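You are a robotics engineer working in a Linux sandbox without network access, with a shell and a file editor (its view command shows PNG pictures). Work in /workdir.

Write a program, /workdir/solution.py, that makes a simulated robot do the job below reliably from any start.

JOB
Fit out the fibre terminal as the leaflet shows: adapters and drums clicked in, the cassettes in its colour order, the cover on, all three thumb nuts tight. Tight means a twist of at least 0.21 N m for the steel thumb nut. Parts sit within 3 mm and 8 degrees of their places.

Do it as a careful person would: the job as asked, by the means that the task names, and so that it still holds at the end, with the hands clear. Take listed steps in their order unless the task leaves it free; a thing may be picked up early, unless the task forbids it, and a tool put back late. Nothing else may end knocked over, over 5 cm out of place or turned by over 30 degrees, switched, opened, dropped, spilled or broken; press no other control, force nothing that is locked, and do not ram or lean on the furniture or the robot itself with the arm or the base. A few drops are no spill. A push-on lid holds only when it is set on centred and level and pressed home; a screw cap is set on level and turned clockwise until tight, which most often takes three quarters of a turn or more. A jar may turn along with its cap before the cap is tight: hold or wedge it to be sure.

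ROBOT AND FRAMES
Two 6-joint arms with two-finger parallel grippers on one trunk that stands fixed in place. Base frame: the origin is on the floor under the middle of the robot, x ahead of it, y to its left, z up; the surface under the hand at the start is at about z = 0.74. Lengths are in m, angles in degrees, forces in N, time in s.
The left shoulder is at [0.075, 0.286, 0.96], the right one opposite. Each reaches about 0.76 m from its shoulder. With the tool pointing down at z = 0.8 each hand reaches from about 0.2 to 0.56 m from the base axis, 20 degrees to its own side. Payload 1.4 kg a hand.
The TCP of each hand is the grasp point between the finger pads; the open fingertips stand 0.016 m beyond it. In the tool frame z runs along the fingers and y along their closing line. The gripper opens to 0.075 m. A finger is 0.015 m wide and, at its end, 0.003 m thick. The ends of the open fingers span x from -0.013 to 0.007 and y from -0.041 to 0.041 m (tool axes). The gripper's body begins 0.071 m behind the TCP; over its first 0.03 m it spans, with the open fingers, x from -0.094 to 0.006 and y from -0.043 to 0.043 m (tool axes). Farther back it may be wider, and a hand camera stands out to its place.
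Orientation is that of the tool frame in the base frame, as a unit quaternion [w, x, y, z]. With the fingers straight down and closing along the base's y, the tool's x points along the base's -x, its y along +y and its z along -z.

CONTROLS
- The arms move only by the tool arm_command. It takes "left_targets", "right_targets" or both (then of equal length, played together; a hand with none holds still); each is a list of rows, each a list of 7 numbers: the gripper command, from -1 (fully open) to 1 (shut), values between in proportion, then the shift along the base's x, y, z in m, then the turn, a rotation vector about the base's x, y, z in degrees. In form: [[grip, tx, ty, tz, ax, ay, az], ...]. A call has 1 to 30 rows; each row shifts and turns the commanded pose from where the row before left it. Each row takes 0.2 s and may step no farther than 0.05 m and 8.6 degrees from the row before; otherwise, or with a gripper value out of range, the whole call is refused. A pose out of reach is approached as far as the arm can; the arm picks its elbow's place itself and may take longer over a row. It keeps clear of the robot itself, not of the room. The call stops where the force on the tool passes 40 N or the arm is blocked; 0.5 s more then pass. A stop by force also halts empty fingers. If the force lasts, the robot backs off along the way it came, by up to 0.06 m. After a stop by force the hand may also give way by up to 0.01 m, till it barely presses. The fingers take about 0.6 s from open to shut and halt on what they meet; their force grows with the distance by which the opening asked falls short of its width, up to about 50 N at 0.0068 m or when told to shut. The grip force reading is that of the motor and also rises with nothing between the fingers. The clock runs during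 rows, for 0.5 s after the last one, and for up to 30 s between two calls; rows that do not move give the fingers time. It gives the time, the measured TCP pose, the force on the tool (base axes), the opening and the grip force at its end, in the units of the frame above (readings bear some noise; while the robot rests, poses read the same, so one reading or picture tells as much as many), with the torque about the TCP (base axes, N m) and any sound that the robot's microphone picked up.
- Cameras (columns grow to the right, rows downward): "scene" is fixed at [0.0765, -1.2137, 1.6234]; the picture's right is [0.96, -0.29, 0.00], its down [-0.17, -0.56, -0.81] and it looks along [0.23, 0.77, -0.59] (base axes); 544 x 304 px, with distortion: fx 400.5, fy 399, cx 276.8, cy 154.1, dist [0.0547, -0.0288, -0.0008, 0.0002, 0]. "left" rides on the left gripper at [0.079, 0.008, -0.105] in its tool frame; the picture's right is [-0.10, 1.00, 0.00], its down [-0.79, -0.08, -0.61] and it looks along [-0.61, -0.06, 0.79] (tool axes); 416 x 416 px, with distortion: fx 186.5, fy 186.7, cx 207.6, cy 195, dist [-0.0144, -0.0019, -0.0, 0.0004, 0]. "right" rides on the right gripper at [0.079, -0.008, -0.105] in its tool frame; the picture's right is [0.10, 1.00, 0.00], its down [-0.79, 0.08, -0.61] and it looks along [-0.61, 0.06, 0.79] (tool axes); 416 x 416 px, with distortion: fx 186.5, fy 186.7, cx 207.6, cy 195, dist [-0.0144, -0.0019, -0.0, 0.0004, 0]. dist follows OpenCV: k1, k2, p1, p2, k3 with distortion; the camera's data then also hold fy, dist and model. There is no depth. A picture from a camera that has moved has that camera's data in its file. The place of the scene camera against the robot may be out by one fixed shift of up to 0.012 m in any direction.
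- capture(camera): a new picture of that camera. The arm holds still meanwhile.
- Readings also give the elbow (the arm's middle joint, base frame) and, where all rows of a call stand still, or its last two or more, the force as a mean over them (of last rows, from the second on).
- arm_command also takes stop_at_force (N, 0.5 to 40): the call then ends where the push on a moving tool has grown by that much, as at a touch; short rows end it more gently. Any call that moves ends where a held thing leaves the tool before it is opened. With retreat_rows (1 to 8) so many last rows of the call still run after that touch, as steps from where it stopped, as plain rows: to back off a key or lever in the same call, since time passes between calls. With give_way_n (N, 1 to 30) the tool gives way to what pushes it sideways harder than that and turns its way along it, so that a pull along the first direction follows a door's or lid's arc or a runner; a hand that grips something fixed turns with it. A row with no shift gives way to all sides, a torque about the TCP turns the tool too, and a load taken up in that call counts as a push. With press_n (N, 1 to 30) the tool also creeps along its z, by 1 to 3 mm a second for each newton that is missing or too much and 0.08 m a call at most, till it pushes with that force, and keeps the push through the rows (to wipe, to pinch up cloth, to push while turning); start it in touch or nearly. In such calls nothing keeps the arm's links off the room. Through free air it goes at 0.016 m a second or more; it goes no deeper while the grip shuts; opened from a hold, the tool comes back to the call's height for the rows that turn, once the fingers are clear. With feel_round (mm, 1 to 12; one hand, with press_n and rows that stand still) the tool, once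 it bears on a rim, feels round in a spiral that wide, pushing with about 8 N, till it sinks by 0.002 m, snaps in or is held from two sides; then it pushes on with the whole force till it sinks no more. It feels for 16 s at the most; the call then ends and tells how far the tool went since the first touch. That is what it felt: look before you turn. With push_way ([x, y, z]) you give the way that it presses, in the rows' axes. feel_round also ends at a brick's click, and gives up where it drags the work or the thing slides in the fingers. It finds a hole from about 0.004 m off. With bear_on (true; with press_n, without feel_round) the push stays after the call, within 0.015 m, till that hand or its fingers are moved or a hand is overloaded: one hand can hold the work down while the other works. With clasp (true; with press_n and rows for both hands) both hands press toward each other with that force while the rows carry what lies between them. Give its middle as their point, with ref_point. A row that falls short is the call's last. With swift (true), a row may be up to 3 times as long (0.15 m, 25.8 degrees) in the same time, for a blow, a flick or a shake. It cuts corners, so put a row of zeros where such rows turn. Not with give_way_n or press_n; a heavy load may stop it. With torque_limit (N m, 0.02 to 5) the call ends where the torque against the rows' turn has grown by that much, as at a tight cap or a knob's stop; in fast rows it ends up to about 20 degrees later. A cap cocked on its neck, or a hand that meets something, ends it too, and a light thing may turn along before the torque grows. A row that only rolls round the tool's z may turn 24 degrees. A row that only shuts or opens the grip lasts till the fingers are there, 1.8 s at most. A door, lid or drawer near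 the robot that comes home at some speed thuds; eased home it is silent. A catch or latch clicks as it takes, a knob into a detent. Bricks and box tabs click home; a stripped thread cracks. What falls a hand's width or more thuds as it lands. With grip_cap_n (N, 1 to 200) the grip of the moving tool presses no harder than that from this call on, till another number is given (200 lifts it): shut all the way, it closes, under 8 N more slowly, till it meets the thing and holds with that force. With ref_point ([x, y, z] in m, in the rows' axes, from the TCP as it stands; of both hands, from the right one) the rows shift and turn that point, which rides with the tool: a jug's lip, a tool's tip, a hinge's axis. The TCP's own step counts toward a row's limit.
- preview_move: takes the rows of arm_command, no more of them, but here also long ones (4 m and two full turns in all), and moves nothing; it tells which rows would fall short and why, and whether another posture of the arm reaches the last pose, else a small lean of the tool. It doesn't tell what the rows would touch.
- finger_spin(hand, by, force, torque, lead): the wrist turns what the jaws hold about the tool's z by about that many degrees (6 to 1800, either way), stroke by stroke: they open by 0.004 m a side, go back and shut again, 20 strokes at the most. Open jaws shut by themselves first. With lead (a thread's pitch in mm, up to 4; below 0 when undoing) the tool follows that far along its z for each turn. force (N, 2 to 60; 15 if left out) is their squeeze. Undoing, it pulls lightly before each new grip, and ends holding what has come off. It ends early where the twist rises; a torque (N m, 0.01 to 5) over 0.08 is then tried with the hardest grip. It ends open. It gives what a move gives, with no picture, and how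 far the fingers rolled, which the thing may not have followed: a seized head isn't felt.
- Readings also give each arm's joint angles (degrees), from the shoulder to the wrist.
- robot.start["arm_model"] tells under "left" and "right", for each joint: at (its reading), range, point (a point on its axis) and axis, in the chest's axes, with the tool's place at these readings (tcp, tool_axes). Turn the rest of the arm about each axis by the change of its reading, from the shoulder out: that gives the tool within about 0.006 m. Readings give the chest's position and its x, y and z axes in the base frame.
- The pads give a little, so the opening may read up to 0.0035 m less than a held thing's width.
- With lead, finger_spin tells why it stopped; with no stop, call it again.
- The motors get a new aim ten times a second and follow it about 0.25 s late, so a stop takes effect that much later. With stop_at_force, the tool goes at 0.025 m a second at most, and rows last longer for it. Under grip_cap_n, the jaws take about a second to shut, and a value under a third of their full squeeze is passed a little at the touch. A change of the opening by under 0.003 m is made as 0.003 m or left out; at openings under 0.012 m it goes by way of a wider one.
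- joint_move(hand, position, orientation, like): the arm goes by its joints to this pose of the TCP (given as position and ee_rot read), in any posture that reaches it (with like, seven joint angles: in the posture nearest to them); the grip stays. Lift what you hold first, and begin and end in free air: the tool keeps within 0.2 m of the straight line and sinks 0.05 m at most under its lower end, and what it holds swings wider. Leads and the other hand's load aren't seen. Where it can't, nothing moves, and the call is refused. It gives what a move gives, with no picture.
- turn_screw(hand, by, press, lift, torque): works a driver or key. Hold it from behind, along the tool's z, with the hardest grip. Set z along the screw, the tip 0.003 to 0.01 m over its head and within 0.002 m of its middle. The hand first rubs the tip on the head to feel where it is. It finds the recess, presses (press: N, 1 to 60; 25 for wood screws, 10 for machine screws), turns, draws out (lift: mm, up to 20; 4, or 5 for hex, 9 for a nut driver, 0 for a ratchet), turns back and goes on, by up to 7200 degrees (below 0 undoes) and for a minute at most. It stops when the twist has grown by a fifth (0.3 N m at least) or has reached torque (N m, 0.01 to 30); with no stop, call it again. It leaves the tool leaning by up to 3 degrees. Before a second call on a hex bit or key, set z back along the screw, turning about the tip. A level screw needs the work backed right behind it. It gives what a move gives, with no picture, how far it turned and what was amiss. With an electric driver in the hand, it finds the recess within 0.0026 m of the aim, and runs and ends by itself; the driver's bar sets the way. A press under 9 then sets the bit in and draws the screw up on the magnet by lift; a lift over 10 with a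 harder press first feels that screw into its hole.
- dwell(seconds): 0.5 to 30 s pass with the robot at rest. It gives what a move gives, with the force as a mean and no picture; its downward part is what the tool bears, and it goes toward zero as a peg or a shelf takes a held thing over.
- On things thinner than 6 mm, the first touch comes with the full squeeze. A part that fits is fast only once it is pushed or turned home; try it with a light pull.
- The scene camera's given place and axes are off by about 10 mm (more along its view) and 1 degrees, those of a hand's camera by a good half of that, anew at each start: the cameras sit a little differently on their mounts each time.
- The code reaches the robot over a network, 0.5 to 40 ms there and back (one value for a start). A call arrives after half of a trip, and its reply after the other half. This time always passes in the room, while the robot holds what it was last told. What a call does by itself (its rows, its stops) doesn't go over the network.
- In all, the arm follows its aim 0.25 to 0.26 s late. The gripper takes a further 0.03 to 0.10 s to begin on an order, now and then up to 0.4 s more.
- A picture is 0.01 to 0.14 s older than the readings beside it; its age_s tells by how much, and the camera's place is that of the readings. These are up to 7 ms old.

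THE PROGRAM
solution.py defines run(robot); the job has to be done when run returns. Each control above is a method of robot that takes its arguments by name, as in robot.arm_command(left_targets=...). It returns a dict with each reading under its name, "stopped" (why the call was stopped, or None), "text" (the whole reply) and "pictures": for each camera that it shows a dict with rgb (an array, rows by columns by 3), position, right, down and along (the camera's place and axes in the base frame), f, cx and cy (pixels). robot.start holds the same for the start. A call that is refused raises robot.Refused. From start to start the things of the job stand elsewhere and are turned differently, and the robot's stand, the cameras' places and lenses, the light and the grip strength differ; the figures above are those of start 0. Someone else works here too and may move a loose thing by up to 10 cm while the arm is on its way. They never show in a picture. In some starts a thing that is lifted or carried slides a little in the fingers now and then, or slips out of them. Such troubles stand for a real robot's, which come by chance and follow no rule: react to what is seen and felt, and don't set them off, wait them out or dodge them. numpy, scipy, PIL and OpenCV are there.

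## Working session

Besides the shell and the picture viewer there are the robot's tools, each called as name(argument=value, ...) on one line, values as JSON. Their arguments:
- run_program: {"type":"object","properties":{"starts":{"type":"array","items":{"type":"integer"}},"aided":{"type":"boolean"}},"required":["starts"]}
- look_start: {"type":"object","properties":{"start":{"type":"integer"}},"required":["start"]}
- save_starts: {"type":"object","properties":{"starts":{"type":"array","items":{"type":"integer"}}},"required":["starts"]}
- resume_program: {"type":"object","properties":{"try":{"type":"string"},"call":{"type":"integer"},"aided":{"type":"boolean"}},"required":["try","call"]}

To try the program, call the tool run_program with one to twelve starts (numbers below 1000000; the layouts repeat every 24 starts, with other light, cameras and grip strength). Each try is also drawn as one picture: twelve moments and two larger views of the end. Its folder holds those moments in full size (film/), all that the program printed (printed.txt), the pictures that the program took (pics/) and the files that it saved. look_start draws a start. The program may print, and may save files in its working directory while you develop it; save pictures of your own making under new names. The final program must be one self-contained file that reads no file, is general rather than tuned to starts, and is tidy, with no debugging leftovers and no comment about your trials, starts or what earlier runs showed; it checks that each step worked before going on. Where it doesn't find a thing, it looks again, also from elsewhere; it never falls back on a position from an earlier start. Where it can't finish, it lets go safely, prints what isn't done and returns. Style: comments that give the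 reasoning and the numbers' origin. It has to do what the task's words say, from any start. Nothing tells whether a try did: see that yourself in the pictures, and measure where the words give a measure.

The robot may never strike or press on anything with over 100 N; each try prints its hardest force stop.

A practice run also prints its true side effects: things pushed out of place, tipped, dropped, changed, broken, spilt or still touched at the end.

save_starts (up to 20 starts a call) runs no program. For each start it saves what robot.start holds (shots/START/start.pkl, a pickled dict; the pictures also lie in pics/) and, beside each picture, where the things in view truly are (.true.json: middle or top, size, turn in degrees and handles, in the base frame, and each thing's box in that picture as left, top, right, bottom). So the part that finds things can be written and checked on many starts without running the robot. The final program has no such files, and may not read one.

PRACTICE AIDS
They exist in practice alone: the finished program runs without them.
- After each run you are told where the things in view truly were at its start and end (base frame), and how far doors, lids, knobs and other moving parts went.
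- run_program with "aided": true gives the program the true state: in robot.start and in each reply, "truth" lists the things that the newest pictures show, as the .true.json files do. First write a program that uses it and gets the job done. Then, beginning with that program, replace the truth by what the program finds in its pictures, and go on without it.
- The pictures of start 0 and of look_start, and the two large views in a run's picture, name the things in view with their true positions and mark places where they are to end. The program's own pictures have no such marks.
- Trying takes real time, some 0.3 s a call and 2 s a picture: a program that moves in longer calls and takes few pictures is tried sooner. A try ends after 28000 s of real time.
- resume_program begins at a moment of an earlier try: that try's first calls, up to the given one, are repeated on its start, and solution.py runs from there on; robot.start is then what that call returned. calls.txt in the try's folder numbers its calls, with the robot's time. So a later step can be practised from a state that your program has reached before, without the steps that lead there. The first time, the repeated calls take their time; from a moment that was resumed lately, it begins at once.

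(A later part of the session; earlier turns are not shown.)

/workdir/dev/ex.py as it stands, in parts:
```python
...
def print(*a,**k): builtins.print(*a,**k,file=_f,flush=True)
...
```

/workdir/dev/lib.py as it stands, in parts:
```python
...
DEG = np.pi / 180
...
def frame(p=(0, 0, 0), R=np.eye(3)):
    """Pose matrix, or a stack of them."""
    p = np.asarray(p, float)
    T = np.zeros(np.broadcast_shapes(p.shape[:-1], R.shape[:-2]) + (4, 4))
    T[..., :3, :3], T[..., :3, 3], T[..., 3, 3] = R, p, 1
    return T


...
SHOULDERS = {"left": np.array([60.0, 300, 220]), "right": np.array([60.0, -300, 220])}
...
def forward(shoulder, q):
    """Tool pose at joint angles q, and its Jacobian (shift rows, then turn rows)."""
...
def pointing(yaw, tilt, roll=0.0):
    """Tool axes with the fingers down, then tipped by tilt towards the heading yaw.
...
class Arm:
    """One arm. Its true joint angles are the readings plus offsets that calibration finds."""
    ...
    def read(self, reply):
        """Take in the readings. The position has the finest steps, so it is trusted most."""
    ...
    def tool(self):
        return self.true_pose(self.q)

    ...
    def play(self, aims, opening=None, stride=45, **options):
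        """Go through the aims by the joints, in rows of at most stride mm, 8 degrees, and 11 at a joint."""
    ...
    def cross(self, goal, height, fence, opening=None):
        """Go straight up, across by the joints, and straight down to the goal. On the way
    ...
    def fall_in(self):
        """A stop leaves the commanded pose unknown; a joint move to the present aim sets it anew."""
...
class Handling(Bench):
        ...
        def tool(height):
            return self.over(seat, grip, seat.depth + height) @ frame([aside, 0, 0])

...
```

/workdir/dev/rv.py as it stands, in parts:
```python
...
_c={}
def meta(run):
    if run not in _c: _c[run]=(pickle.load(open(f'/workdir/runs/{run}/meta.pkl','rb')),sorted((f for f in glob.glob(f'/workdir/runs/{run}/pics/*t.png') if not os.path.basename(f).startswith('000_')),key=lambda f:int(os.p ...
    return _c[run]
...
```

```bash
cd /workdir/dev; cat x9.py; cat ../solution.py; ls ../runs/027*; cat ../runs/027*/printed.txt | head -60
```

```text
from lib import *; import lib,builtins
def run(robot):
    np.set_printoptions(precision=1,suppress=True,linewidth=200)
    f=open('log.txt','w'); P=lambda *a: builtins.print(*a,file=f,flush=True)
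    arm=Arm(robot,'right'); L=Arm(robot,'left')
    L.cross(frame([270,420,230],pointing(25*DEG,0)),112,np.inf)
    last=[None]; ac=robot.arm_command
    class W:
        Refused=robot.Refused
        def arm_command(s,**k): last[0]=ac(**k); return last[0]
        def joint_move(s,**k): last[0]=robot.joint_move(**k); return last[0]
    arm.robot=W()
    def go(q,tag,n=1):
        q=np.array(q,float)*DEG
        try:
            arm.play([q]); o=[(arm.q-q)/DEG]
            for _ in range(n): arm.play([q]); o.append((arm.q-q)[1:4]/DEG)
            extra=[l[:150] for l in last[0]['text'].splitlines() if not l.startswith(('left','right','chest','time','stops so','truth'))]
            if tag: P(tag,q/DEG,*o,arm.force,extra)
        except Stopped as e: P(tag,'STOP',e); arm.fall_in()
    go([26,45,60,60,0,0],'')
    go([27.6,57.7,41.4,73.3,16.8,83.4],'a')
    go([26.1,61.8,33.5,81.4,-14.8,-105.9],'b',6)
    go([26.1,57.8,41.1,73.6,-15.2,-90.3],'c',3)
    for j6,j5 in ((-105,-15),(0,0),(89,35),(105,15)):
        for bend in (20,30,45):
            go([26,45,60,60,j5,j6],'')
            for j4 in (68,74,80,86):
                go([26,71.8-bend/2,bend+13.8,j4,j5,j6],f'bend{bend}',1)
    builtins.print('ok')
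import sys; sys.path.insert(0,'/workdir/dev'); from x9 import run
calls.log
calls.txt
film
film.png
log.txt
pics
printed.txt
solution.py
ok
```

```bash
cd /workdir/dev; cat lg; cat cl; cat sq; sed -n 1,80p rv.py
```

```text
#!/bin/bash
# lg RUN t0 t1 [grep pattern]
sed -E 's/ +/ /g; s/\[ /[/g; s/ \]/]/g; s/-0\.([] ])/0\1/g; s/\.([] ])/\1/g' /workdir/runs/$1/log.txt | awk -F'[][ s]' -v a=$2 -v b=$3 '$2>=a && $2<=b' | grep -v " stock " | grep -E "${4:-.}" | cut -c1-${W:-150}
#!/bin/bash
# cl RUN c0 c1
awk -v a=$2 -v b=$3 '$1>=a && $1<=b' /workdir/runs/$1/calls.log | grep -v " dwe " | sed -E 's/ +/ /g; s/\[ /[/g; s/ \]/]/g; s/-0\.([] ])/0\1/g; s/\.([] ])/\1/g; s/,//g' | cut -c1-${W:-170}
#!/bin/bash
# sq RUN [n]: troubles, each sort at most n times, with counts
for d in "$@"; do echo "== $d"; grep -E "TROUBLE|HEARD|CRASH|Error|cannot" /workdir/runs/$d/log.txt | sed -E 's/ +/ /g' | awk -v n=${N:-2} '{k=$0; sub(/^\[[^]]*\] /,"",k); gsub(/[-0-9.]+/,"",k); c[k]++; if(c[k]<=n) print substr($0,1,120)} END{for(k in c) if(c[k]>n) print "   x" c[k], substr(k,1,70)}'; tail -1 /workdir/runs/$d/log.txt; done
"""run viewer: python rv.py 010_start8 18 19 ... [k=3] [crop=420] [raw=1]"""
from lib import *; from u import *; from ba2 import overlay
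import sys,glob
KINDS={k.name:k for k in [HOUSING,STRIP,Kind('closed',1,assembly(*sum(leaflet_steps()[:-1],[])))]+KINDS}
class FA:
    def __init__(s,m): s.name=m['arm']; s.shoulder=SHOULDERS[s.name]; s.q=m['q']; s.opening=m['opening']; s.mount=m['mount']; s.offsets=m['offsets']; s.balance=m.get('balance',np.ones(3))
    def true_pose(s,q): return forward(s.shoulder,q+s.offsets)[0]
_c={}
def meta(run):
    if run not in _c: _c[run]=(pickle.load(open(f'/workdir/runs/{run}/meta.pkl','rb')),sorted((f for f in glob.glob(f'/workdir/runs/{run}/pics/*t.png') if not os.path.basename(f).startswith('000_')),key=lambda f:int(os.path.basename(f).split('_')[0])))
    return _c[run]
@functools.cache
def balance(run,name):
    import json; d='/workdir/runs/'+run; j=json.load(open(f'{d}/pics/000_{name}.json')); m=next(m for m in meta(run)[0] if m['arm']==name); s=Shot(dict(j,rgb=cv2.imread(f'{d}/pics/000_{name}.png')[...,::-1]),FA(m))
    s.pose=frame(np.multiply(j['position'],1e3)-TABLE,np.transpose([j[k] for k in('right','down','along')])); s.tool=s.pose@inverse(s.arm.mount); return s.white_balance()
def shot(run,i):
    M,F=meta(run); m=M[i]; pass
    s=Shot(dict(rgb=cv2.imread(F[i])[...,::-1],f=m['focal'][0],fy=m['focal'][1],cx=m['centre'][0],cy=m['centre'][1],dist=m['lens']),FA(m))
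    if 'balance' not in m: s.arm.balance=balance(run,m['arm'])
    s.arm.table_colour=m.get("table",np.log(TABLE_COLOUR)); s.fits=[(n,s.pose@T,sh,tag) for n,T,sh,tag in m['fits']]; s.run,s.i=run,i; return s
def view(s,k=3,crop=420,raw=0,only=None):
    fits=[f for f in s.fits if f[0] in KINDS and (only is None or only in f[0])]; fits.sort(key=lambda f:f[0] in('housing','closed'))
    im=overlay(s,[(KINDS[n].shape,T) for n,T,*_ in fits],k,crop if crop<416*k else None,rad=0 if raw else .7)
    cv2.putText(im,f'{s.i} '+' '.join(f'{f[3]}:{f[2]:.2f}' for f in fits[:3]),(3,14),0,.45,(255,255,0),1,cv2.LINE_AA); return im
if __name__=='__main__':
    o=dict(a.split('=') for a in sys.argv if '=' in a); o={k:int(v) for k,v in o.items()}; n=o.pop('n',4); ims=[]
    for a in sys.argv[1:]:
        if '_' in a: run=a
        elif '=' not in a: ims.append(view(shot(run,int(a)),**o))
    save('a',grid(ims,n))
```

```bash
cd /workdir/dev; export OMP_NUM_THREADS=1; cat ../runs/027*/log.txt | cut -c1-170 | head -30; python - <<'E'
from rv import *
np.set_printoptions(precision=1,suppress=True)
for r in sorted(glob.glob('/workdir/runs/026_*')):
    r=os.path.basename(r); M=meta(r)[0]
    print(r,[ (n,next(m for m in M[::-1] if m['arm']==n)['offsets']/DEG) for n in ('left','right')])
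    _=__import__('rv')._c.clear()
E
```

```text
a [27.6 57.7 41.4 73.3 16.8 83.4] [-0.2 -0.1  0.1 -0.3 -0.4 -0.4] [-0.1  0.1 -0.3] [-1.4 -1.2 -0.9] []
b [  26.1   61.8   33.5   81.4  -14.8 -105.9] [ 0.2 -0.2  0.5 -7.7  0.2  0.5] [-0.2  0.6 -7.6] [-0.2  0.6 -7.6] [-0.2  0.7 -7.6] [-0.2  0.7 -7.6] [-0.2  0.7 -7.6] [-0.2  
c [ 26.1  57.8  41.1  73.6 -15.2 -90.3] [ 0.1  1.  -1.4  0.4  0.3 -0.5] [ 1.  -0.6  0.4] [ 0.9 -0.6  0.4] [ 0.9 -0.6  0.4] [5.7 2.2 0.3] []
bend20 [  26.    61.8   33.8   68.   -15.  -105. ] [ 0.1 -0.9  0.8 -0.8  0.2  0.1] [-0.3  0.8 -0.2] [-6.4 -3.4 -1.6] []
bend20 [  26.    61.8   33.8   74.   -15.  -105. ] [ 0.2  0.5 -0.3 -1.2  0.   0.1] [ 0.  -0.2 -1.4] [-3.5 -1.3 -0.8] []
bend20 [  26.    61.8   33.8   80.   -15.  -105. ] [ 0.2 -0.2  0.5 -6.6 -0.1  0.1] [-0.3  0.1 -6.8] [-4.6 -2.9 -2.4] []
bend20 [  26.    61.8   33.8   86.   -15.  -105. ] [  0.    0.6  -1.3 -12.8  -0.2  -0. ] [  0.7  -1.2 -12.8] [ 0.4  0.8 -2.5] []
bend30 [  26.    56.8   43.8   68.   -15.  -105. ] [ 0.1 -0.8  1.5 -0.9  0.   0. ] [-0.8  0.5 -0.3] [-7.4 -2.5 -1.9] []
bend30 [  26.    56.8   43.8   74.   -15.  -105. ] [-0.  -0.2 -0.2  0.1 -0.1  0. ] [-0.2 -0.2  0.1] [-3.7 -1.6 -0.7] []
bend30 [  26.    56.8   43.8   80.   -15.  -105. ] [ 0.1 -0.1 -0.2 -3.4 -0.1 -0. ] [-0.1 -0.3 -3.4] [-3.6 -2.  -1.6] []
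bend30 [  26.    56.8   43.8   86.   -15.  -105. ] [ 0.2 -0.   0.1 -9.  -0.   0.1] [-0.1  0.2 -9. ] [-2.8 -1.6 -1.4] []
bend45 [  26.    49.3   58.8   68.   -15.  -105. ] [ 0.1 -0.4  0.4 -0.1 -0.1  0. ] [-0.4  0.4 -0.1] [-2.2 -1.2 -0.3] []
bend45 [  26.    49.3   58.8   74.   -15.  -105. ] [ 0.1 -0.4  0.3 -0.5 -0.4  0. ] [-0.3  0.3 -0.4] [-0.2 -0.3 -0.2] []
bend45 [  26.    49.3   58.8   80.   -15.  -105. ] [ 0.1 -0.3  0.5 -0.7 -0.1  0.1] [-0.2  0.6 -0.7] [-0.4  0.4  0.3] []
bend45 [  26.    49.3   58.8   86.   -15.  -105. ] [ 0.1 -0.2  0.3 -6.5 -0.3  0.1] [-0.2  0.2 -6.5] [-2.8 -1.6 -1.8] []
bend20 [26.  61.8 33.8 68.   0.   0. ] [-0.1  0.1 -0.6 -0.3 -0.1 -0.3] [-0.4  0.   0.1] [-7.7 -4.  -1.3] []
bend20 [26.  61.8 33.8 74.   0.   0. ] [-0.3  0.1  0.4 -0.6 -0.2 -0. ] [ 0.3  0.3 -0.5] [-2.5 -1.3 -0.9] []
bend20 [26.  61.8 33.8 80.   0.   0. ] [-0.1  0.1  0.5 -5.3 -0.2  0.1] [ 0.1  0.5 -5.3] [4.2 1.7 0. ] []
bend20 [26.  61.8 33.8 86.   0.   0. ] [ -0.1  -0.3   1.  -11.7  -0.3   0.1] [  0.1   0.4 -11.4] [-1.1 -0.5 -2.2] []
bend30 [26.  56.8 43.8 68.   0.   0. ] [-0.1 -0.3  0.7 -0.5 -0.1 -0. ] [-0.3  0.7 -0.4] [-5.5 -3.  -2.7] []
bend30 [26.  56.8 43.8 74.   0.   0. ] [-0.1 -0.1  0.7 -0.8 -0.3  0.1] [-0.1  0.7 -0.8] [1.6 1.2 0.1] []
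bend30 [26.  56.8 43.8 80.   0.   0. ] [-0.1 -0.2 -0.3 -2.7 -0.4  0.1] [-0.2 -0.3 -2.7] [-3.  -2.2 -0.7] []
bend30 [26.  56.8 43.8 86.   0.   0. ] [ 0.   0.2 -0.5 -8.5 -0.2  0. ] [ 0.2 -0.7 -8.4] [-1.8 -1.3 -1.2] []
bend45 [26.  49.3 58.8 68.   0.   0. ] [-0.1 -0.8  0.9 -0.9 -0.   0.1] [-0.7  0.9 -0.9] [4.7 1.8 0. ] []
bend45 [26.  49.3 58.8 74.   0.   0. ] [-0.  -0.4  0.6 -0.6 -0.2  0.1] [-0.4  0.7 -0.6] [-0.6 -0.3  0.1] []
bend45 [26.  49.3 58.8 80.   0.   0. ] [-0.  -0.4  0.9 -0.6 -0.4  0.1] [-0.4  0.7 -0.5] [-2.6 -0.8 -0.1] []
bend45 [26.  49.3 58.8 86.   0.   0. ] [-0.1 -0.4  0.7 -5.8 -0.4  0.1] [-0.4  0.7 -5.8] [-2.4 -0.8 -1. ] []
bend20 [26.  61.8 33.8 68.  35.  89. ] [-0.1 -1.6  2.5 -2.2 -0.1 -0.2] [-2.   3.1 -1.7] [-8.  -4.2 -1.4] []
bend20 [26.  61.8 33.8 74.  35.  89. ] [-0.1 -0.5  0.7 -1.  -0.3 -0.2] [-0.4  1.  -0.9] [0.9 1.1 0.6] []
bend20 [26.  61.8 33.8 80.  35.  89. ] [-0.1 -0.3  1.5 -2.9 -0.1 -0.1] [-0.3  1.5 -3. ] [4.5 1.6 0.5] []
026_start325 [('left', array([-0.2, -0.1, -0. , -1.4, -0.1, -2.6])), ('right', array([-0.2, -0.3,  0.6, -1.4,  0.9,  0.1]))]
026_start329 [('left', array([-2.1,  0.1,  0.2, -1.2, -1.6,  1.2])), ('right', array([-0.1,  0.5,  0. ,  3.2,  4. , -0.5]))]
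026_start333 [('left', array([-1. , -0.3,  1. ,  0.2, -1.4,  6.3])), ('right', array([-0.9,  0.3,  0.3,  2.1, -1.2,  2.5]))]
026_start334 [('left', array([-0.6,  0.2, -0.3, -4.1,  0.7, -1.7])), ('right', array([-0.9, -0.2, -0. , -2.1,  0.7, -4.4]))]
026_start335 [('left', array([ 1.2,  0.6, -0.1,  2.9, -0.5, -1.7])), ('right', array([ 1.2, -0.1,  0.6, -0.7,  0.8, -0.2]))]
026_start336 [('left', array([ 0.8,  0.5,  0.4,  2.3, -0.7,  2.9])), ('right', array([ 0.1, -0.2,  0.5, -0.2, -2.2, -0.5]))]
026_start337 [('left', array([-2.1,  0.1,  0.1, -0.1, -2.4,  1.7])), ('right', array([-0.8,  0.5,  0.1,  3.1,  1.6,  1.3]))]
026_start338 [('left', array([-0.4, -0. ,  0.2, -0.5,  2.5, -2.8])), ('right', array([-1. ,  0. ,  0.6,  2.1,  1.7, -1.9]))]
026_start341 [('left', array([0.8, 0.2, 0.4, 1.5, 1.8, 3.7])), ('right', array([0.3, 0.2, 0.3, 0.8, 1. , 0.9]))]
026_start342 [('left', array([-3.1,  0.2, -0.8, -5.1,  0.4, -0.9])), ('right', array([-3.2,  0.1,  0.5,  1.7,  1.1, -2.2]))]
026_start343 [('left', array([-0. ,  0.2,  0.2,  0.6, -1.1,  2. ])), ('right', array([-0.4, -0.1,  0.5, -0.3, -1.6, -0.1]))]
026_start348 [('left', array([-1.6,  0. ,  0.3, -0.1,  0.3,  1.4])), ('right', array([-2.2,  0.9, -0.4,  6.1, -0.6,  3.1]))]
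```

```bash
cd /workdir/dev; cat > x9.py <<'E'
from lib import *; import lib,builtins
def run(robot):
    np.set_printoptions(precision=1,suppress=True,linewidth=200)
    f=open('log.txt','w'); P=lambda *a: builtins.print(*a,file=f,flush=True)
    arms=[Arm(robot,'right'),Arm(robot,'left')]
    park=lambda a: a.cross(frame([270,420*a.side,230],pointing(25*DEG*a.side,0)),112,np.inf)
    for a in arms: park(a)
    for arm in arms:
        def go(q):
            q=np.array(q,float)*DEG
            try: arm.play([q,q]); return (arm.q/DEG)[1:4]
            except Stopped as e: P('STOP',e); arm.fall_in(); return np.zeros(3)
        s=-arm.side
        go([15*s,35,60,60,0,0])
        for j6,j5 in ((0,0),(-100,-15),(90,30)):
            for lift,bend in ((60,20),(60,30),(55,45),(45,70)):
                go([15*s,lift-bend/2,bend+13.8,64,j5,j6])
                P(arm.name,j5,j6,lift,bend,go([15*s,lift-bend/2,bend+13.8,87,j5,j6]),round(arm.tool[2,3]))
        go([15*s,35,60,60,0,0]); park(arm)
    builtins.print('ok')
E
python - <<'E'
from lib import *
for lift,bend in ((60,20),(60,30),(55,45),(45,70)):
  for j4 in (64,87): print(forward(SHOULDERS['right'],np.array([15,lift-bend/2,bend+13.8,j4,0,0])*DEG)[0][:3,3].round())
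E
```

```text
[ 591. -158.  249.]
[ 499. -182.  232.]
[ 563. -165.  238.]
[ 470. -190.  229.]
[ 513. -179.  260.]
[ 419. -204.  256.]
[ 412. -206.  285.]
[ 318. -231.  284.]
```

run_program(starts=[342,334,335,329,348], aided=true)

```text
start 342: the program ran to its end; ended at 99 s after 56 calls; force stops 0; side effects: none; picture: runs/028_start342/film.png
truly, at the start (base frame, m): terminal housing middle [0.575, 0.019, 0.777], turned -91.0 degrees; splitter cartridge middle [0.489, 0.229, 0.746], turned -82.0 degrees; blue splice cassette middle [0.388, 0.362, 0.744], turned 75.0 degrees; orange splice cassette middle [0.639, 0.221, 0.744], turned -154.0 degrees; green splice cassette middle [0.753, 0.394, 0.744], turned 103.0 degrees; brown splice cassette middle [0.632, 0.358, 0.744], turned 68.0 degrees; desiccant capsule middle [0.448, -0.344, 0.755], turned 82.0 degrees; cable grommet middle [0.357, -0.077, 0.751], turned -102.0 degrees; cable grommet middle [0.411, -0.185, 0.751], turned 25.0 degrees; cable grommet middle [0.355, -0.316, 0.751], turned -94.0 degrees; clear cover middle [0.605, -0.34, 0.768], turned -96.0 degrees; single adapter middle [0.395, 0.133, 0.753], turned -90.0 degrees; twin adapter middle [0.399, 0.263, 0.752], turned -87.0 degrees; twin adapter middle [0.402, 0.192, 0.753], turned -90.0 degrees; twin adapter middle [0.395, 0.092, 0.753], turned -90.0 degrees; twin adapter middle [0.426, -0.034, 0.745], turned -80.0 degrees
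truly, at the end (base frame, m): terminal housing middle [0.575, 0.019, 0.777], turned -91.0 degrees; splitter cartridge middle [0.489, 0.229, 0.746], turned -82.0 degrees; blue splice cassette middle [0.388, 0.362, 0.744], turned 75.0 degrees; orange splice cassette middle [0.639, 0.221, 0.744], turned -154.0 degrees; green splice cassette middle [0.753, 0.394, 0.744], turned 103.0 degrees; brown splice cassette middle [0.632, 0.358, 0.744], turned 68.0 degrees; desiccant capsule middle [0.448, -0.344, 0.755], turned 82.0 degrees; cable grommet middle [0.357, -0.077, 0.751], turned -102.0 degrees; cable grommet middle [0.411, -0.185, 0.751], turned 25.0 degrees; cable grommet middle [0.355, -0.316, 0.751], turned -94.0 degrees; clear cover middle [0.605, -0.34, 0.768], turned -96.0 degrees; single adapter middle [0.395, 0.133, 0.753], turned -90.0 degrees; twin adapter middle [0.399, 0.263, 0.752], turned -87.0 degrees; twin adapter middle [0.402, 0.192, 0.753], turned -90.0 degrees; twin adapter middle [0.395, 0.092, 0.753], turned -90.0 degrees; twin adapter middle [0.426, -0.034, 0.745], turned -80.0 degrees
ok

start 334: the program ran to its end; ended at 100 s after 56 calls; force stops 0; side effects: none; picture: runs/028_start334/film.png
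truly, at the start (base frame, m): terminal housing middle [0.455, -0.115, 0.777], turned -90.0 degrees; splitter cartridge middle [0.426, 0.301, 0.746], turned -2.0 degrees; blue splice cassette middle [0.451, 0.109, 0.744], turned -91.0 degrees; orange splice cassette middle [0.57, 0.121, 0.744], turned -95.0 degrees; green splice cassette middle [0.373, 0.139, 0.744], turned 94.0 degrees; brown splice cassette middle [0.589, 0.263, 0.744], turned -88.0 degrees; desiccant capsule middle [0.364, -0.419, 0.755], turned -41.0 degrees; cable grommet middle [0.308, -0.416, 0.751], turned 70.0 degrees; cable grommet middle [0.302, -0.189, 0.751], turned 49.0 degrees; cable grommet middle [0.266, -0.37, 0.751], turned -13.0 degrees; clear cover middle [0.512, -0.454, 0.768], turned 93.0 degrees; single adapter middle [0.295, 0.033, 0.753], turned -90.0 degrees; twin adapter middle [0.294, 0.164, 0.751], turned -84.0 degrees; twin adapter middle [0.3, 0.105, 0.753], turned -94.0 degrees; twin adapter middle [0.295, -0.008, 0.753], turned -90.0 degrees; twin adapter middle [0.295, -0.059, 0.753], turned -90.0 degrees
truly, at the end (base frame, m): terminal housing middle [0.455, -0.115, 0.777], turned -90.0 degrees; splitter cartridge middle [0.426, 0.301, 0.746], turned -2.0 degrees; blue splice cassette middle [0.451, 0.109, 0.744], turned -91.0 degrees; orange splice cassette middle [0.57, 0.121, 0.744], turned -95.0 degrees; green splice cassette middle [0.373, 0.139, 0.744], turned 94.0 degrees; brown splice cassette middle [0.589, 0.263, 0.744], turned -88.0 degrees; desiccant capsule middle [0.364, -0.419, 0.755], turned -41.0 degrees; cable grommet middle [0.308, -0.416, 0.751], turned 70.0 degrees; cable grommet middle [0.302, -0.189, 0.751], turned 49.0 degrees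; cable grommet middle [0.266, -0.37, 0.751], turned -13.0 degrees; clear cover middle [0.512, -0.454, 0.768], turned 93.0 degrees; single adapter middle [0.295, 0.033, 0.753], turned -90.0 degrees; twin adapter middle [0.294, 0.164, 0.751], turned -84.0 degrees; twin adapter middle [0.3, 0.105, 0.753], turned -94.0 degrees; twin adapter middle [0.295, -0.008, 0.753], turned -90.0 degrees; twin adapter middle [0.295, -0.059, 0.753], turned -90.0 degrees
ok

start 335: the program ran to its end; ended at 100 s after 56 calls; force stops 0; side effects: none; picture: runs/028_start335/film.png
truly, at the start (base frame, m): terminal housing middle [0.593, 0.093, 0.777], turned -89.0 degrees; splitter cartridge middle [0.538, 0.303, 0.746], turned 105.0 degrees; blue splice cassette middle [0.598, 0.434, 0.744], turned -73.0 degrees; orange splice cassette middle [0.79, 0.292, 0.744], turned -73.0 degrees; green splice cassette middle [0.643, 0.305, 0.744], turned -108.0 degrees; brown splice cassette middle [0.624, 0.604, 0.744], turned -62.0 degrees; desiccant capsule middle [0.463, -0.391, 0.755], turned -110.0 degrees; cable grommet middle [0.733, 0.127, 0.751], turned -119.0 degrees; cable grommet middle [0.478, -0.167, 0.751], turned 44.0 degrees; cable grommet middle [0.487, -0.251, 0.751], turned -64.0 degrees; clear cover middle [0.646, -0.188, 0.768], turned -89.0 degrees; single adapter middle [0.445, 0.233, 0.753], turned -90.0 degrees; twin adapter middle [0.447, 0.343, 0.753], turned -102.0 degrees; twin adapter middle [0.447, 0.288, 0.753], turned -88.0 degrees; twin adapter middle [0.445, 0.192, 0.753], turned -90.0 degrees; twin adapter middle [0.447, 0.104, 0.751], turned -92.0 degrees
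truly, at the end (base frame, m): terminal housing middle [0.593, 0.093, 0.777], turned -89.0 degrees; splitter cartridge middle [0.538, 0.303, 0.746], turned 105.0 degrees; blue splice cassette middle [0.598, 0.434, 0.744], turned -73.0 degrees; orange splice cassette middle [0.79, 0.292, 0.744], turned -73.0 degrees; green splice cassette middle [0.643, 0.305, 0.744], turned -108.0 degrees; brown splice cassette middle [0.624, 0.604, 0.744], turned -62.0 degrees; desiccant capsule middle [0.463, -0.391, 0.755], turned -110.0 degrees; cable grommet middle [0.733, 0.127, 0.751], turned -119.0 degrees; cable grommet middle [0.478, -0.167, 0.751], turned 44.0 degrees; cable grommet middle [0.487, -0.251, 0.751], turned -64.0 degrees; clear cover middle [0.646, -0.188, 0.768], turned -89.0 degrees; single adapter middle [0.445, 0.233, 0.753], turned -90.0 degrees; twin adapter middle [0.447, 0.343, 0.753], turned -102.0 degrees; twin adapter middle [0.447, 0.288, 0.753], turned -88.0 degrees; twin adapter middle [0.445, 0.192, 0.753], turned -90.0 degrees; twin adapter middle [0.447, 0.104, 0.751], turned -92.0 degrees
ok

start 329: the program ran to its end; ended at 101 s after 56 calls; force stops 0; side effects: none; picture: runs/028_start329/film.png
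truly, at the start (base frame, m): terminal housing middle [0.581, -0.116, 0.777], turned -4.0 degrees; splitter cartridge middle [0.493, 0.144, 0.746], turned -118.0 degrees; blue splice cassette middle [0.409, 0.273, 0.744], turned -79.0 degrees; orange splice cassette middle [0.679, 0.094, 0.744], turned 84.0 degrees; green splice cassette middle [0.597, 0.088, 0.744], turned -92.0 degrees; brown splice cassette middle [0.605, 0.285, 0.744], turned -14.0 degrees; desiccant capsule middle [0.37, -0.469, 0.755], turned 64.0 degrees; cable grommet middle [0.372, -0.18, 0.751], turned -10.0 degrees; cable grommet middle [0.426, -0.566, 0.751], turned -71.0 degrees; cable grommet middle [0.346, -0.281, 0.751], turned -46.0 degrees; clear cover middle [0.595, -0.441, 0.768], turned -96.0 degrees; single adapter middle [0.395, 0.033, 0.753], turned -90.0 degrees; twin adapter middle [0.401, 0.158, 0.753], turned -104.0 degrees; twin adapter middle [0.395, 0.078, 0.753], turned -90.0 degrees; twin adapter middle [0.395, -0.008, 0.753], turned -90.0 degrees; twin adapter middle [0.466, 0.062, 0.745], turned -94.0 degrees
truly, at the end (base frame, m): terminal housing middle [0.581, -0.116, 0.777], turned -4.0 degrees; splitter cartridge middle [0.493, 0.144, 0.746], turned -118.0 degrees; blue splice cassette middle [0.409, 0.273, 0.744], turned -79.0 degrees; orange splice cassette middle [0.679, 0.094, 0.744], turned 84.0 degrees; green splice cassette middle [0.597, 0.088, 0.744], turned -92.0 degrees; brown splice cassette middle [0.605, 0.285, 0.744], turned -14.0 degrees; desiccant capsule middle [0.37, -0.469, 0.755], turned 64.0 degrees; cable grommet middle [0.372, -0.18, 0.751], turned -10.0 degrees; cable grommet middle [0.426, -0.566, 0.751], turned -71.0 degrees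; cable grommet middle [0.346, -0.281, 0.751], turned -46.0 degrees; clear cover middle [0.595, -0.441, 0.768], turned -96.0 degrees; single adapter middle [0.395, 0.033, 0.753], turned -90.0 degrees; twin adapter middle [0.401, 0.158, 0.753], turned -104.0 degrees; twin adapter middle [0.395, 0.078, 0.753], turned -90.0 degrees; twin adapter middle [0.395, -0.008, 0.753], turned -90.0 degrees; twin adapter middle [0.466, 0.062, 0.745], turned -94.0 degrees
ok

start 348: the program ran to its end; ended at 98 s after 56 calls; force stops 0; side effects: none; picture: runs/028_start348/film.png
truly, at the start (base frame, m): terminal housing middle [0.572, 0.006, 0.777], turned -175.0 degrees; splitter cartridge middle [0.433, 0.335, 0.746], turned -87.0 degrees; blue splice cassette middle [0.457, 0.497, 0.744], turned 101.0 degrees; orange splice cassette middle [0.689, 0.227, 0.744], turned -104.0 degrees; green splice cassette middle [0.563, 0.235, 0.744], turned -114.0 degrees; brown splice cassette middle [0.801, 0.289, 0.744], turned 76.0 degrees; desiccant capsule middle [0.421, -0.239, 0.755], turned 62.0 degrees; cable grommet middle [0.627, -0.163, 0.751], turned 169.0 degrees; cable grommet middle [0.459, -0.201, 0.751], turned 180.0 degrees; cable grommet middle [0.362, -0.315, 0.751], turned 179.0 degrees; clear cover middle [0.6, -0.325, 0.768], turned -87.0 degrees; single adapter middle [0.394, 0.184, 0.753], turned -90.0 degrees; twin adapter middle [0.399, 0.232, 0.753], turned -98.0 degrees; twin adapter middle [0.456, 0.18, 0.745], turned -86.0 degrees; twin adapter middle [0.395, 0.092, 0.753], turned -90.0 degrees; twin adapter middle [0.395, 0.003, 0.75], turned -88.0 degrees
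truly, at the end (base frame, m): terminal housing middle [0.572, 0.006, 0.777], turned -175.0 degrees; splitter cartridge middle [0.433, 0.335, 0.746], turned -87.0 degrees; blue splice cassette middle [0.457, 0.497, 0.744], turned 101.0 degrees; orange splice cassette middle [0.689, 0.227, 0.744], turned -104.0 degrees; green splice cassette middle [0.563, 0.235, 0.744], turned -114.0 degrees; brown splice cassette middle [0.801, 0.289, 0.744], turned 76.0 degrees; desiccant capsule middle [0.421, -0.239, 0.755], turned 62.0 degrees; cable grommet middle [0.627, -0.163, 0.751], turned 169.0 degrees; cable grommet middle [0.459, -0.201, 0.751], turned 180.0 degrees; cable grommet middle [0.362, -0.315, 0.751], turned 179.0 degrees; clear cover middle [0.6, -0.325, 0.768], turned -87.0 degrees; single adapter middle [0.394, 0.184, 0.753], turned -90.0 degrees; twin adapter middle [0.399, 0.232, 0.753], turned -98.0 degrees; twin adapter middle [0.456, 0.18, 0.745], turned -86.0 degrees; twin adapter middle [0.395, 0.092, 0.753], turned -90.0 degrees; twin adapter middle [0.395, 0.003, 0.75], turned -88.0 degrees
ok
```

```bash
cd /workdir/runs; python - <<'E'
import glob,re,numpy as np
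np.set_printoptions(precision=1,suppress=True,linewidth=200)
off={342:(1.7,-5.1),334:(-2.1,-4.1),335:(-.7,2.9),329:(3.2,-1.2),348:(6.1,-.1)}
for s in off:
    L=open(f'028_start{s}/log.txt').read().splitlines()
    for k,n in enumerate(('right','left')):
        v=[float(re.findall(r'[-\d.]+',l.split('[')[1].split(']')[0])[2]) for l in L if l.startswith(n)]
        print(s,n,off[s][k],np.array(v))
E
head -12 028_start342/log.txt
```

```text
342 right 1.7 [83.8 85.6 86.2 87.3 84.  85.5 86.9 86.8 83.8 85.2 86.7 86.8]
342 left -5.1 [86.7 86.3 87.5 87.3 87.2 86.  86.7 86.8 88.  85.9 86.5 86.3]
334 right -2.1 [87.  86.7 87.1 86.7 87.1 86.2 86.5 86.7 87.8 85.8 86.6 87.1]
334 left -4.1 [87.2 86.4 86.9 86.6 87.  86.4 86.6 86.9 85.9 87.3 87.1 87.5]
335 right -0.7 [87.  87.2 87.3 87.  86.6 87.  87.3 86.5 86.  86.8 86.7 86.8]
335 left 2.9 [82.9 84.3 85.8 86.5 82.8 84.4 85.8 87.1 82.1 83.9 85.4 86.9]
329 right 3.2 [80.7 83.2 85.2 86.9 81.4 83.1 85.2 86.9 81.4 83.2 85.2 86.7]
329 left -1.2 [86.8 86.7 87.2 87.2 87.9 86.8 86.7 86.6 87.3 86.9 86.9 87. ]
348 right 6.1 [75.1 78.4 81.4 84.1 74.2 77.7 80.7 83.5 76.9 79.5 82.6 85.5]
348 left -0.1 [86.  86.3 87.2 86.8 86.2 87.1 86.5 86.9 86.4 87.3 86.6 86.8]
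right 0 0 60 20 [50.3 33.3 83.8] 232
right 0 0 60 30 [45.1 43.  85.6] 231
right 0 0 55 45 [32.3 59.7 86.2] 253
right 0 0 45 70 [10.2 83.5 87.3] 284
right -15 -100 60 20 [50.4 33.7 84. ] 234
right -15 -100 60 30 [45.7 42.5 85.5] 229
right -15 -100 55 45 [33.  58.5 86.9] 249
right -15 -100 45 70 [10.2 83.9 86.8] 276
right 30 90 60 20 [49.7 34.4 83.8] 241
right 30 90 60 30 [45.7 42.1 85.2] 236
right 30 90 55 45 [33.  58.3 86.7] 256
right 30 90 45 70 [10.3 83.4 86.8] 284
```

```bash
cd /workdir/dev; N=3 ./sq 026_start342; grep -n "PLAN fit.*nut\|stroke" ../runs/026_start342/log.txt | cut -c1-150
```

```text
== 026_start342
[359s c237 p52] cannot -3.3 8.0
[359s c237 p52] TROUBLE the adapter 2 cannot be fitted as it is held
[515s c346 p71] cannot 50.66 -2.79
[515s c346 p71] TROUBLE the adapter 2 cannot be fitted as it is held
[558s c377 p77] cannot -0.14 5.6
[558s c377 p77] TROUBLE the adapter 2 cannot be fitted as it is held
[838s c594 p114] TROUBLE the brown cassette cannot be taken as planned
[1545s c1019 p183] TROUBLE the drum is not where it was
[1556s c1025 p185] TROUBLE the drum is not where it was
[1576s c1035 p188] TROUBLE the drum is not where it was
[2774s c1679 p298] TROUBLE the thumb nut is not on its stud
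[2969s c1765 p325] TROUBLE the thumb nut is not to be seen
[3071s c1815 p341] TROUBLE the thumb nut is not where it was
[3251s c1903 p368] TROUBLE the thumb nut is not to be seen
[3263s c1904 p368] cpu 709.37 wall 7029.38
389:[1040s c727 p136] PLAN fit stack nut left 16 0.83 3.38
395:[1058s c744 p139] stroke [435.  232.5] 330.0 16
405:[1082s c762 p142] stroke [420. 240.] 330.0 16
745:[2113s c1377 p251] PLAN fit right cover nut right 8 0.01 2.66
751:[2134s c1394 p254] stroke [225.  15.] 120.0 8
762:[2167s c1414 p257] stroke [225.  15.] 120.0 8
833:[2511s c1538 p277] PLAN fit left cover nut left 16 1.25 4.79
840:[2539s c1556 p280] stroke [142.5  -7.5] 75.0 16
886:[2671s c1635 p291] stroke [120.  15.] 75.0 16
```

```bash
cd /workdir/dev; ./lg 026_start342 2660 2780; ./cl 026_start342 1636 1680
```

```text
[2663s c1628 p290] turned [-3.2 -7.2 -2.2 -2.1 1.3 0.3]
[2665s c1630 p290] still moving [6.4 -3.1 8.1]
[2666s c1632 p291] grip thumb nut 26.1 [0.6 0 -0.7 0 -1.4 0] 0.87 0.89 => [0 0 -0.1 0 -0.1 0]
[2666s c1632 p291] housing [4.7 3.2 3.7 -1.1 -1.7 0.2] 0.7
[2666s c1632 p291] pulled [-1.3 -1 8.3 0.9 2.4 -0.1] [9.6 -3.2 -2.3] [-158.8 67.1 -32.3]
[2671s c1635 p291] stroke [120 15] 75.0 16
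[2677s c1638 p292] housing [-3.4 -0.3 -1.5 1.3 1.3 0.6] 0.66
[2677s c1638 p292] housing [-3.4 -0.3 -1.5 1.3 1.3 0.6] 0.66
[2677s c1638 p292] height 5.79
[2690s c1643 p292] turn 8 27.4 0.1 [-12.5 5.3 -4.1 256.1]
[2695s c1647 p293] housing [-3 -5.9 -2.4 1.4 -1 -0.5] 0.55
[2695s c1647 p293] housing [-4.3 -7.3 -2.5 -0.8 0.5 0.7] 0.61
[2695s c1647 p293] height 4.53
[2704s c1649 p293] turn 8 27.1 0.05 [-0.7 0.2 -1.9 -112.4]
[2710s c1653 p294] housing [-2.1 0.4 -0.3 0 0 -0.1] 0.65
[2710s c1653 p294] height 4.33
[2719s c1655 p294] turn 8 26.7 0.04 [-1.4 0.4 -2.8 -118]
[2725s c1659 p295] housing [-0.8 1 -0.3 0.5 0.1 0.2] 0.6
[2725s c1659 p295] housing [-0.8 1 -0.3 0.5 0.1 0.2] 0.6
[2725s c1659 p295] height 4.69
[2734s c1661 p295] turn 8 27.1 0.1 [1.6 -1.2 -2.5 -117.4]
[2740s c1665 p296] housing [-1.6 -0.3 0.1 -0.4 0 0] 0.64
[2740s c1665 p296] height 3.89
[2747s c1667 p296] turn 8 26.7 0.07 [-2.6 0 -3.2 -20]
[2753s c1671 p297] housing [-1.1 0.5 0 0.1 0 0.1] 0.61
[2753s c1671 p297] height 3.89
[2760s c1673 p297] turn 8 23.4 0.03 [-8.7 1.6 -4.7 36.3]
[2766s c1677 p298] housing [-0.9 1.2 -0.5 0.4 0.2 0.1] 0.6
[2766s c1677 p298] housing [-0.9 1.2 -0.5 0.4 0.2 0.1] 0.6
[2766s c1677 p298] height 3.89
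[2774s c1679 p298] TROUBLE the thumb nut is not on its stud
1636 2675.7 arm l 20 g-0.07 [7.6 -6.1 -12.5] [21.7 -10.5 125.4] > [521.8 118.4 128.5] [3.2 -2.0 0.5] [0.01 0.0 0.0] 39.9 0.0 
1639 2680.8 arm l 2 g-0.07 [-3.1 1.5 -39] [1.4 -1.3 0.5] > [529.5 112.9 100.2] [0.6 0.8 4.6] [-0.08 -0.02 -0.06] 40.3 0.7 
1640 2681.6 arm l 1 g-0.07 [-6 4 -5.6] [0 0 0] > [528.8 113.7 105.8] [2.3 -1.4 6.9] [-0.14 -0.02 -0.04] 40.3 0.8 
1641 2682.3 arm l 1 g-0.07 [-6 3.4 -5.6] [0 0 0] > [514.9 120.4 92.4] [3.3 -1.0 5.9] [-0.09 -0.03 -0.02] 40.3 0.9 
1642 2684.1 arm l 1 g1.00 [0 0 0] [0 0 0] {'grip_cap_n': 8} > [510.7 123.4 80.9] [-0.9 0.3 0.5] [0.02 -0.04 0.0] 27.4 9.2 
1643 2689.6 arm l 15 g1.00 [3.8 2.2 -3.8] [-9 4.3 -104.5] {'torque_limit': 0.15} > [513 124.1 80.5] [-3.1 0.0 3.8] [-0.01 -0.06 0.1] 27.4 9.7 
1644 2690.5 arm l 1 g-0.07 [0 0 0] [0 0 0] > [516.7 124.9 81.1] [0.2 0.6 1.9] [0.01 -0.03 0.06] 40.3 0.1 
1645 2694.1 arm l 15 g-0.07 [-2.7 -3.5 0.1] [9 -4.3 104.5] > [500.8 124 81.8] [-0.2 -0.4 2.7] [-0.13 -0.06 -0.08] 40.3 0.2 
1648 2700.9 arm l 1 g1.00 [0 0 0] [0 0 0] {'grip_cap_n': 8} > [508.5 122.9 81.2] [-5.0 1.5 3.0] [0.04 -0.07 -0.01] 27.1 6.4 
1649 2704.5 arm l 15 g1.00 [-4.8 7.1 -1.2] [-9.9 6 -103.7] {'torque_limit': 0.15} > [511.6 128.4 80.4] [-4.9 1.9 1.9] [-0.03 -0.05 0.05] 27.1 6.8 
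1650 2705.4 arm l 1 g-0.07 [0 0 0] [0 0 0] > [514.3 128.2 81.1] [-0.3 -0.1 1.8] [0.01 0.0 0.04] 39.9 0.1 
1651 2709.0 arm l 15 g-0.07 [-2.6 -3.5 0.1] [10.5 -5.2 104.4] > [497.7 124.7 81.3] [-3.4 0.5 2.9] [0.03 0.0 -0.13] 40.3 2.5 
1654 2713.9 arm l 1 g1.00 [0 0 0] [0 0 0] {'grip_cap_n': 8} > [501.4 121.1 81.2] [-1.3 -0.2 2.9] [0.02 -0.01 0.01] 26.7 10.3 
1655 2719.0 arm l 15 g1.00 [3.3 5.6 -0.5] [-10.6 5.1 -104.5] {'torque_limit': 0.15} > [508.1 134.8 80.9] [-7.3 3.3 2.0] [-0.05 -0.09 0.04] 26.7 10.2 
1656 2720.0 arm l 1 g-0.07 [0 0 0] [0 0 0] > [510.7 134.7 81.1] [0.9 0.1 2.8] [-0.01 0.02 0.02] 39.6 0.0 
1657 2723.5 arm l 15 g-0.07 [-2.6 -3.5 0.1] [10.5 -5.1 104.4] > [496.1 125 81.4] [-7.8 2.1 2.8] [0.01 0.03 -0.11] 39.9 1.9 
1660 2730.3 arm l 1 g1.00 [0 0 0] [0 0 0] {'grip_cap_n': 8} > [500.9 121.9 81.4] [-3.0 0.2 2.3] [0.0 -0.08 -0.07] 27.1 7.1 
1661 2733.9 arm l 15 g1.00 [2.4 4.2 -0.4] [-9.5 4.7 -104.3] {'torque_limit': 0.15} > [507.8 137.1 80.8] [-3.8 2.1 2.1] [-0.04 0.07 0.1] 27.1 6.6 
1662 2734.8 arm l 1 g-0.07 [0 0 0] [0 0 0] > [511.8 137.4 81.2] [-1.8 1.3 1.9] [0.0 0.0 0.01] 39.9 0.1 
1663 2738.6 arm l 15 g-0.07 [-2.6 -3.5 0.1] [9.6 -5.2 104.4] > [494.6 126 81.6] [2.4 -2.5 2.7] [0.05 0.09 -0.07] 40.3 1.4 
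1666 2743.1 arm l 1 g1.00 [0 0 0] [0 0 0] {'grip_cap_n': 8} > [498.1 121.7 81.1] [-1.3 0.7 2.4] [-0.03 0.0 -0.03] 26.7 8.3 
1667 2747.4 arm l 15 g1.00 [2.9 5 0.2] [-10.4 5.6 -104.4] {'torque_limit': 0.15} > [507.2 140.1 81] [-7.0 2.7 1.9] [-0.04 -0.09 0.07] 26.7 8.4 
1668 2748.4 arm l 1 g-0.07 [0 0 0] [0 0 0] > [508.2 137.6 81.3] [-2.5 0.0 1.8] [0.05 0.01 0.01] 39.6 0.0 
1669 2752.0 arm l 15 g-0.07 [-2.6 -3.5 0.1] [10.3 -5.2 104.4] > [492.1 125.6 82] [2.2 -2.3 2.8] [-0.1 0.05 -0.06] 39.6 0.1 
1672 2756.9 arm l 1 g1.00 [0 0 0] [0 0 0] {'grip_cap_n': 8} > [495.1 122.7 81.1] [-1.9 -2.1 3.9] [0.06 0.01 -0.04] 25.4 8.8 
1673 2760.5 arm l 15 g1.00 [2.7 4.7 -0.2] [-10.2 5 -104.3] {'torque_limit': 0.15} > [505.7 148.1 81.1] [-7.7 3.8 2.2] [-0.07 -0.12 0.03] 23.4 3.9 
1674 2761.4 arm l 1 g-0.07 [0 0 0] [0 0 0] > [510 147.7 81.6] [0.5 2.5 2.4] [0.07 0.06 -0.01] 40.3 0.0 
1675 2764.9 arm l 15 g-0.07 [-2.6 -3.5 0.1] [10.1 -5.1 104.4] > [486.7 127.1 81.9] [-7.6 1.1 1.9] [-0.12 -0.06 -0.07] 40.3 0.2 
1678 2772.9 arm l 1 g1.00 [0 0 0] [0 0 0] {'grip_cap_n': 8} > [492.8 122.7 81.4] [-1.4 -1.9 4.4] [0.06 -0.02 -0.06] 20.1 6.0 
1679 2773.8 arm l 1 g-0.07 [0 0 0] [0 0 0] > [498.4 119.5 81.4] [-2.0 -1.9 2.6] [-0.05 0.06 -0.01] 40.3 0.1 
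1680 2778.3 arm l 19 g-1.00 [-2.5 -5 59.6] [-5.9 15.3 -109.9] > [498.6 130.6 128.3] [-0.1 0.4 -0.6] [-0.02 -0.01 0.0] 74.9 0.1 
```

```bash
cd /workdir/dev; export OMP_NUM_THREADS=1; python - <<'E'
from rv import *
np.set_printoptions(precision=1,suppress=True)
M=meta('026_start342')[0]
for i in list(range(277,299)): print(i,M[i]['arm'],M[i]['q']/DEG)
E
./lg 026_start342 2511 2660 | grep -v " housing \| grip " | head -40
```

```text
277 right [ 55.4  57.6  58.9  55.4  -5.9 -35.2]
278 left [-32.   28.2 106.7  41.3  12.3  54.6]
279 left [-32.   33.3 109.9  33.1  12.3  54.8]
280 left [-32.1  31.3 109.   36.5  12.5  54.8]
281 left [-22.2  55.4  50.4  66.8  -9.7 -33.8]
282 left [-22.   55.8  53.8  62.5  -9.8 -33.8]
283 left [-20.7  64.7  35.3  82.4  15.1  78.2]
284 left [-21.3  58.4  48.7  65.3  -7.8 -33.3]
285 left [-21.1  64.3  36.6  82.1  14.9  77.8]
286 left [-21.7  57.4  51.2  64.3  -8.2 -33.9]
287 left [-20.7  63.6  37.3  81.1  14.6  78.2]
288 left [-21.3  60.   45.6  67.9  -7.6 -33.2]
289 left [-21.2  64.2  35.6  82.4  13.5  78.1]
290 left [-21.1  61.3  43.2  70.   -7.1 -33.1]
291 left [-21.7  68.4  30.1  84.1  12.1  77.4]
292 left [-21.4  64.2  30.8  80.7 -11.1 -48.4]
293 left [-21.9  55.8  57.6  62.8 -11.9 -48.8]
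294 left [-22.2  54.6  59.9  61.5 -12.5 -49.4]
295 left [-22.1  54.6  59.8  61.9 -12.  -49. ]
296 left [-22.1  54.   61.   61.3 -11.9 -49.1]
297 left [-21.9  54.4  60.2  62.5 -11.2 -48.7]
298 left [-21.9  54.   60.9  63.  -10.7 -48.4]
[2511s c1538 p277] refind thumb nut [0.9 -0.5 0 0 0 0] 0.88
[2511s c1538 p277] PLAN fit left cover nut left 16 1.25 4.79
[2522s c1542 p278] refind thumb nut [0.8 -1.5 0 0 0 0] 0.84
[2529s c1546 p279] refind thumb nut [0.4 -0.3 0 0 0 0] 0.93
[2537s c1553 p279] took thumb nut error -1.06 26.7 [1 0 -0.2 0 -0.2 0]
[2538s c1554 p279] lifted thumb nut 32.61
[2539s c1556 p280] stroke [142.5 -7.5] 75.0 16
[2557s c1568 p282] landed [-0.4 0.2 8.6 0.1 0.2 -0.2] depth 7.6
[2564s c1570 p282] turned [2.1 -1.7 6.1 -0.6 -0.1 0.2]
[2566s c1572 p282] still moving [-1 0.3 -0.6]
[2567s c1574 p283] pulled [2.2 -6 18.5 0.4 1.6 0] [1.2 -1.2 0.1] [-78.7 31 -18.7]
[2582s c1583 p284] landed [0 0.9 8.6 0.1 -0.4 -0.3] depth 7.6
[2589s c1585 p284] turned [2.9 0.9 8.6 0.9 0.1 0]
[2591s c1587 p284] still moving [3 -0.6 3.6]
[2592s c1589 p285] pulled [3.8 -8.3 16.6 -0.4 1.9 0] [5.3 -2.2 0.1] [-71.6 28.6 -15.4]
[2607s c1598 p286] landed [-2.3 0.9 9.1 0.3 0.2 0] depth 7.6
[2614s c1600 p286] turned [-3.1 1.7 9.7 0.8 0.8 0.5]
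[2616s c1603 p287] pulled [-0.4 -3.9 19.6 0.9 1.4 0.5] [5.5 -2.1 -0.3] [-7.1 2.2 -0.1]
[2631s c1612 p288] landed [-0.4 0.8 8 0.1 0.3 -0.3] depth 7.6
[2638s c1614 p288] turned [1.9 -3.6 7.2 -0.5 0.5 0.3]
[2640s c1617 p289] pulled [2.1 -7 20.3 0.8 1.4 -0.1] [1.8 -1.4 -0.2] [48.8 -19.9 13.4]
[2656s c1626 p290] landed [-3.2 0.1 7 0.5 0.3 -0.3] depth 7.6
```

```bash
cd /workdir/runs; grep left 028_start342/log.txt | head -4;  grep left 028_start334/log.txt | head -4; cd ../dev; ./cl 026_start342 1626 1636; grep -c . ../runs/026_start342/calls.log; sed -n 1,200p devtools.py | grep -n "calls.log" 
```

```text
left 0 0 60 20 [49.7 33.7 86.7] 235
left 0 0 60 30 [44.9 43.9 86.3] 228
left 0 0 55 45 [33.  57.8 87.5] 256
left 0 0 45 70 [10.3 83.2 87.3] 285
left 0 0 60 20 [50.3 32.8 87.2] 233
left 0 0 60 30 [45.2 44.1 86.4] 226
left 0 0 55 45 [32.6 58.8 86.9] 255
left 0 0 45 70 [10.3 83.8 86.6] 282
1626 2655.9 arm l 2 g1.00 [-3.6 1.5 -7.2] [0.5 1.1 0] > [511 118.8 93.2] [-1.1 1.0 0.7] [-0.01 -0.02 0.0] 26.1 57.7 
1627 2659.1 arm l 13 g1.00 [-1.9 0.8 -3.6] [0.2 0.6 0.2] > [510.3 118.8 93.2] [2.3 -1.3 2.4] [-0.04 -0.05 0.04] 26.1 57.9 
1628 2662.8 arm l 16 g1.00 [10.3 7.7 0.8] [-13.3 6.5 -111.6] > [514.5 128.2 85.7] [-4.6 1.7 -1.6] [0.0 -0.15 0.07] 26.1 57.6 
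1629 2663.5 arm l 1 g1.00 [1.9 -3.4 27.8] [-0.5 -1.6 0] > [517 125.7 88.4] [6.3 -1.7 -7.6] [0.14 -0.08 0.04] 26.1 57.7 
1633 2669.1 arm l 4 g1.00 [1.8 -1.6 -16] [-1.5 1.1 0.4] > [524.1 124.2 95.7] [2.0 -0.2 -0.3] [0.14 -0.08 0.04] 26.1 58.0 
1634 2670.0 arm l 1 g0.01 [0 0 0] [0 0 0] > [519.2 122.4 96.4] [-6.1 1.9 -1.1] [0.04 -0.04 0.01] 37.0 0.1 
1635 2671.1 arm l 2 g0.01 [-6.1 2.4 41.7] [-0.5 -1.3 0] > [513.3 124 137.5] [-7.6 3.1 -1.9] [0.04 -0.05 -0.02] 37.0 0.0 
1636 2675.7 arm l 20 g-0.07 [7.6 -6.1 -12.5] [21.7 -10.5 125.4] > [521.8 118.4 128.5] [3.2 -2.0 0.5] [0.01 0.0 0.0] 39.9 0.0 
1535
6:        s.f=open('log.txt','w') if live else None; s.g=open('calls.log','w') if live else None
```

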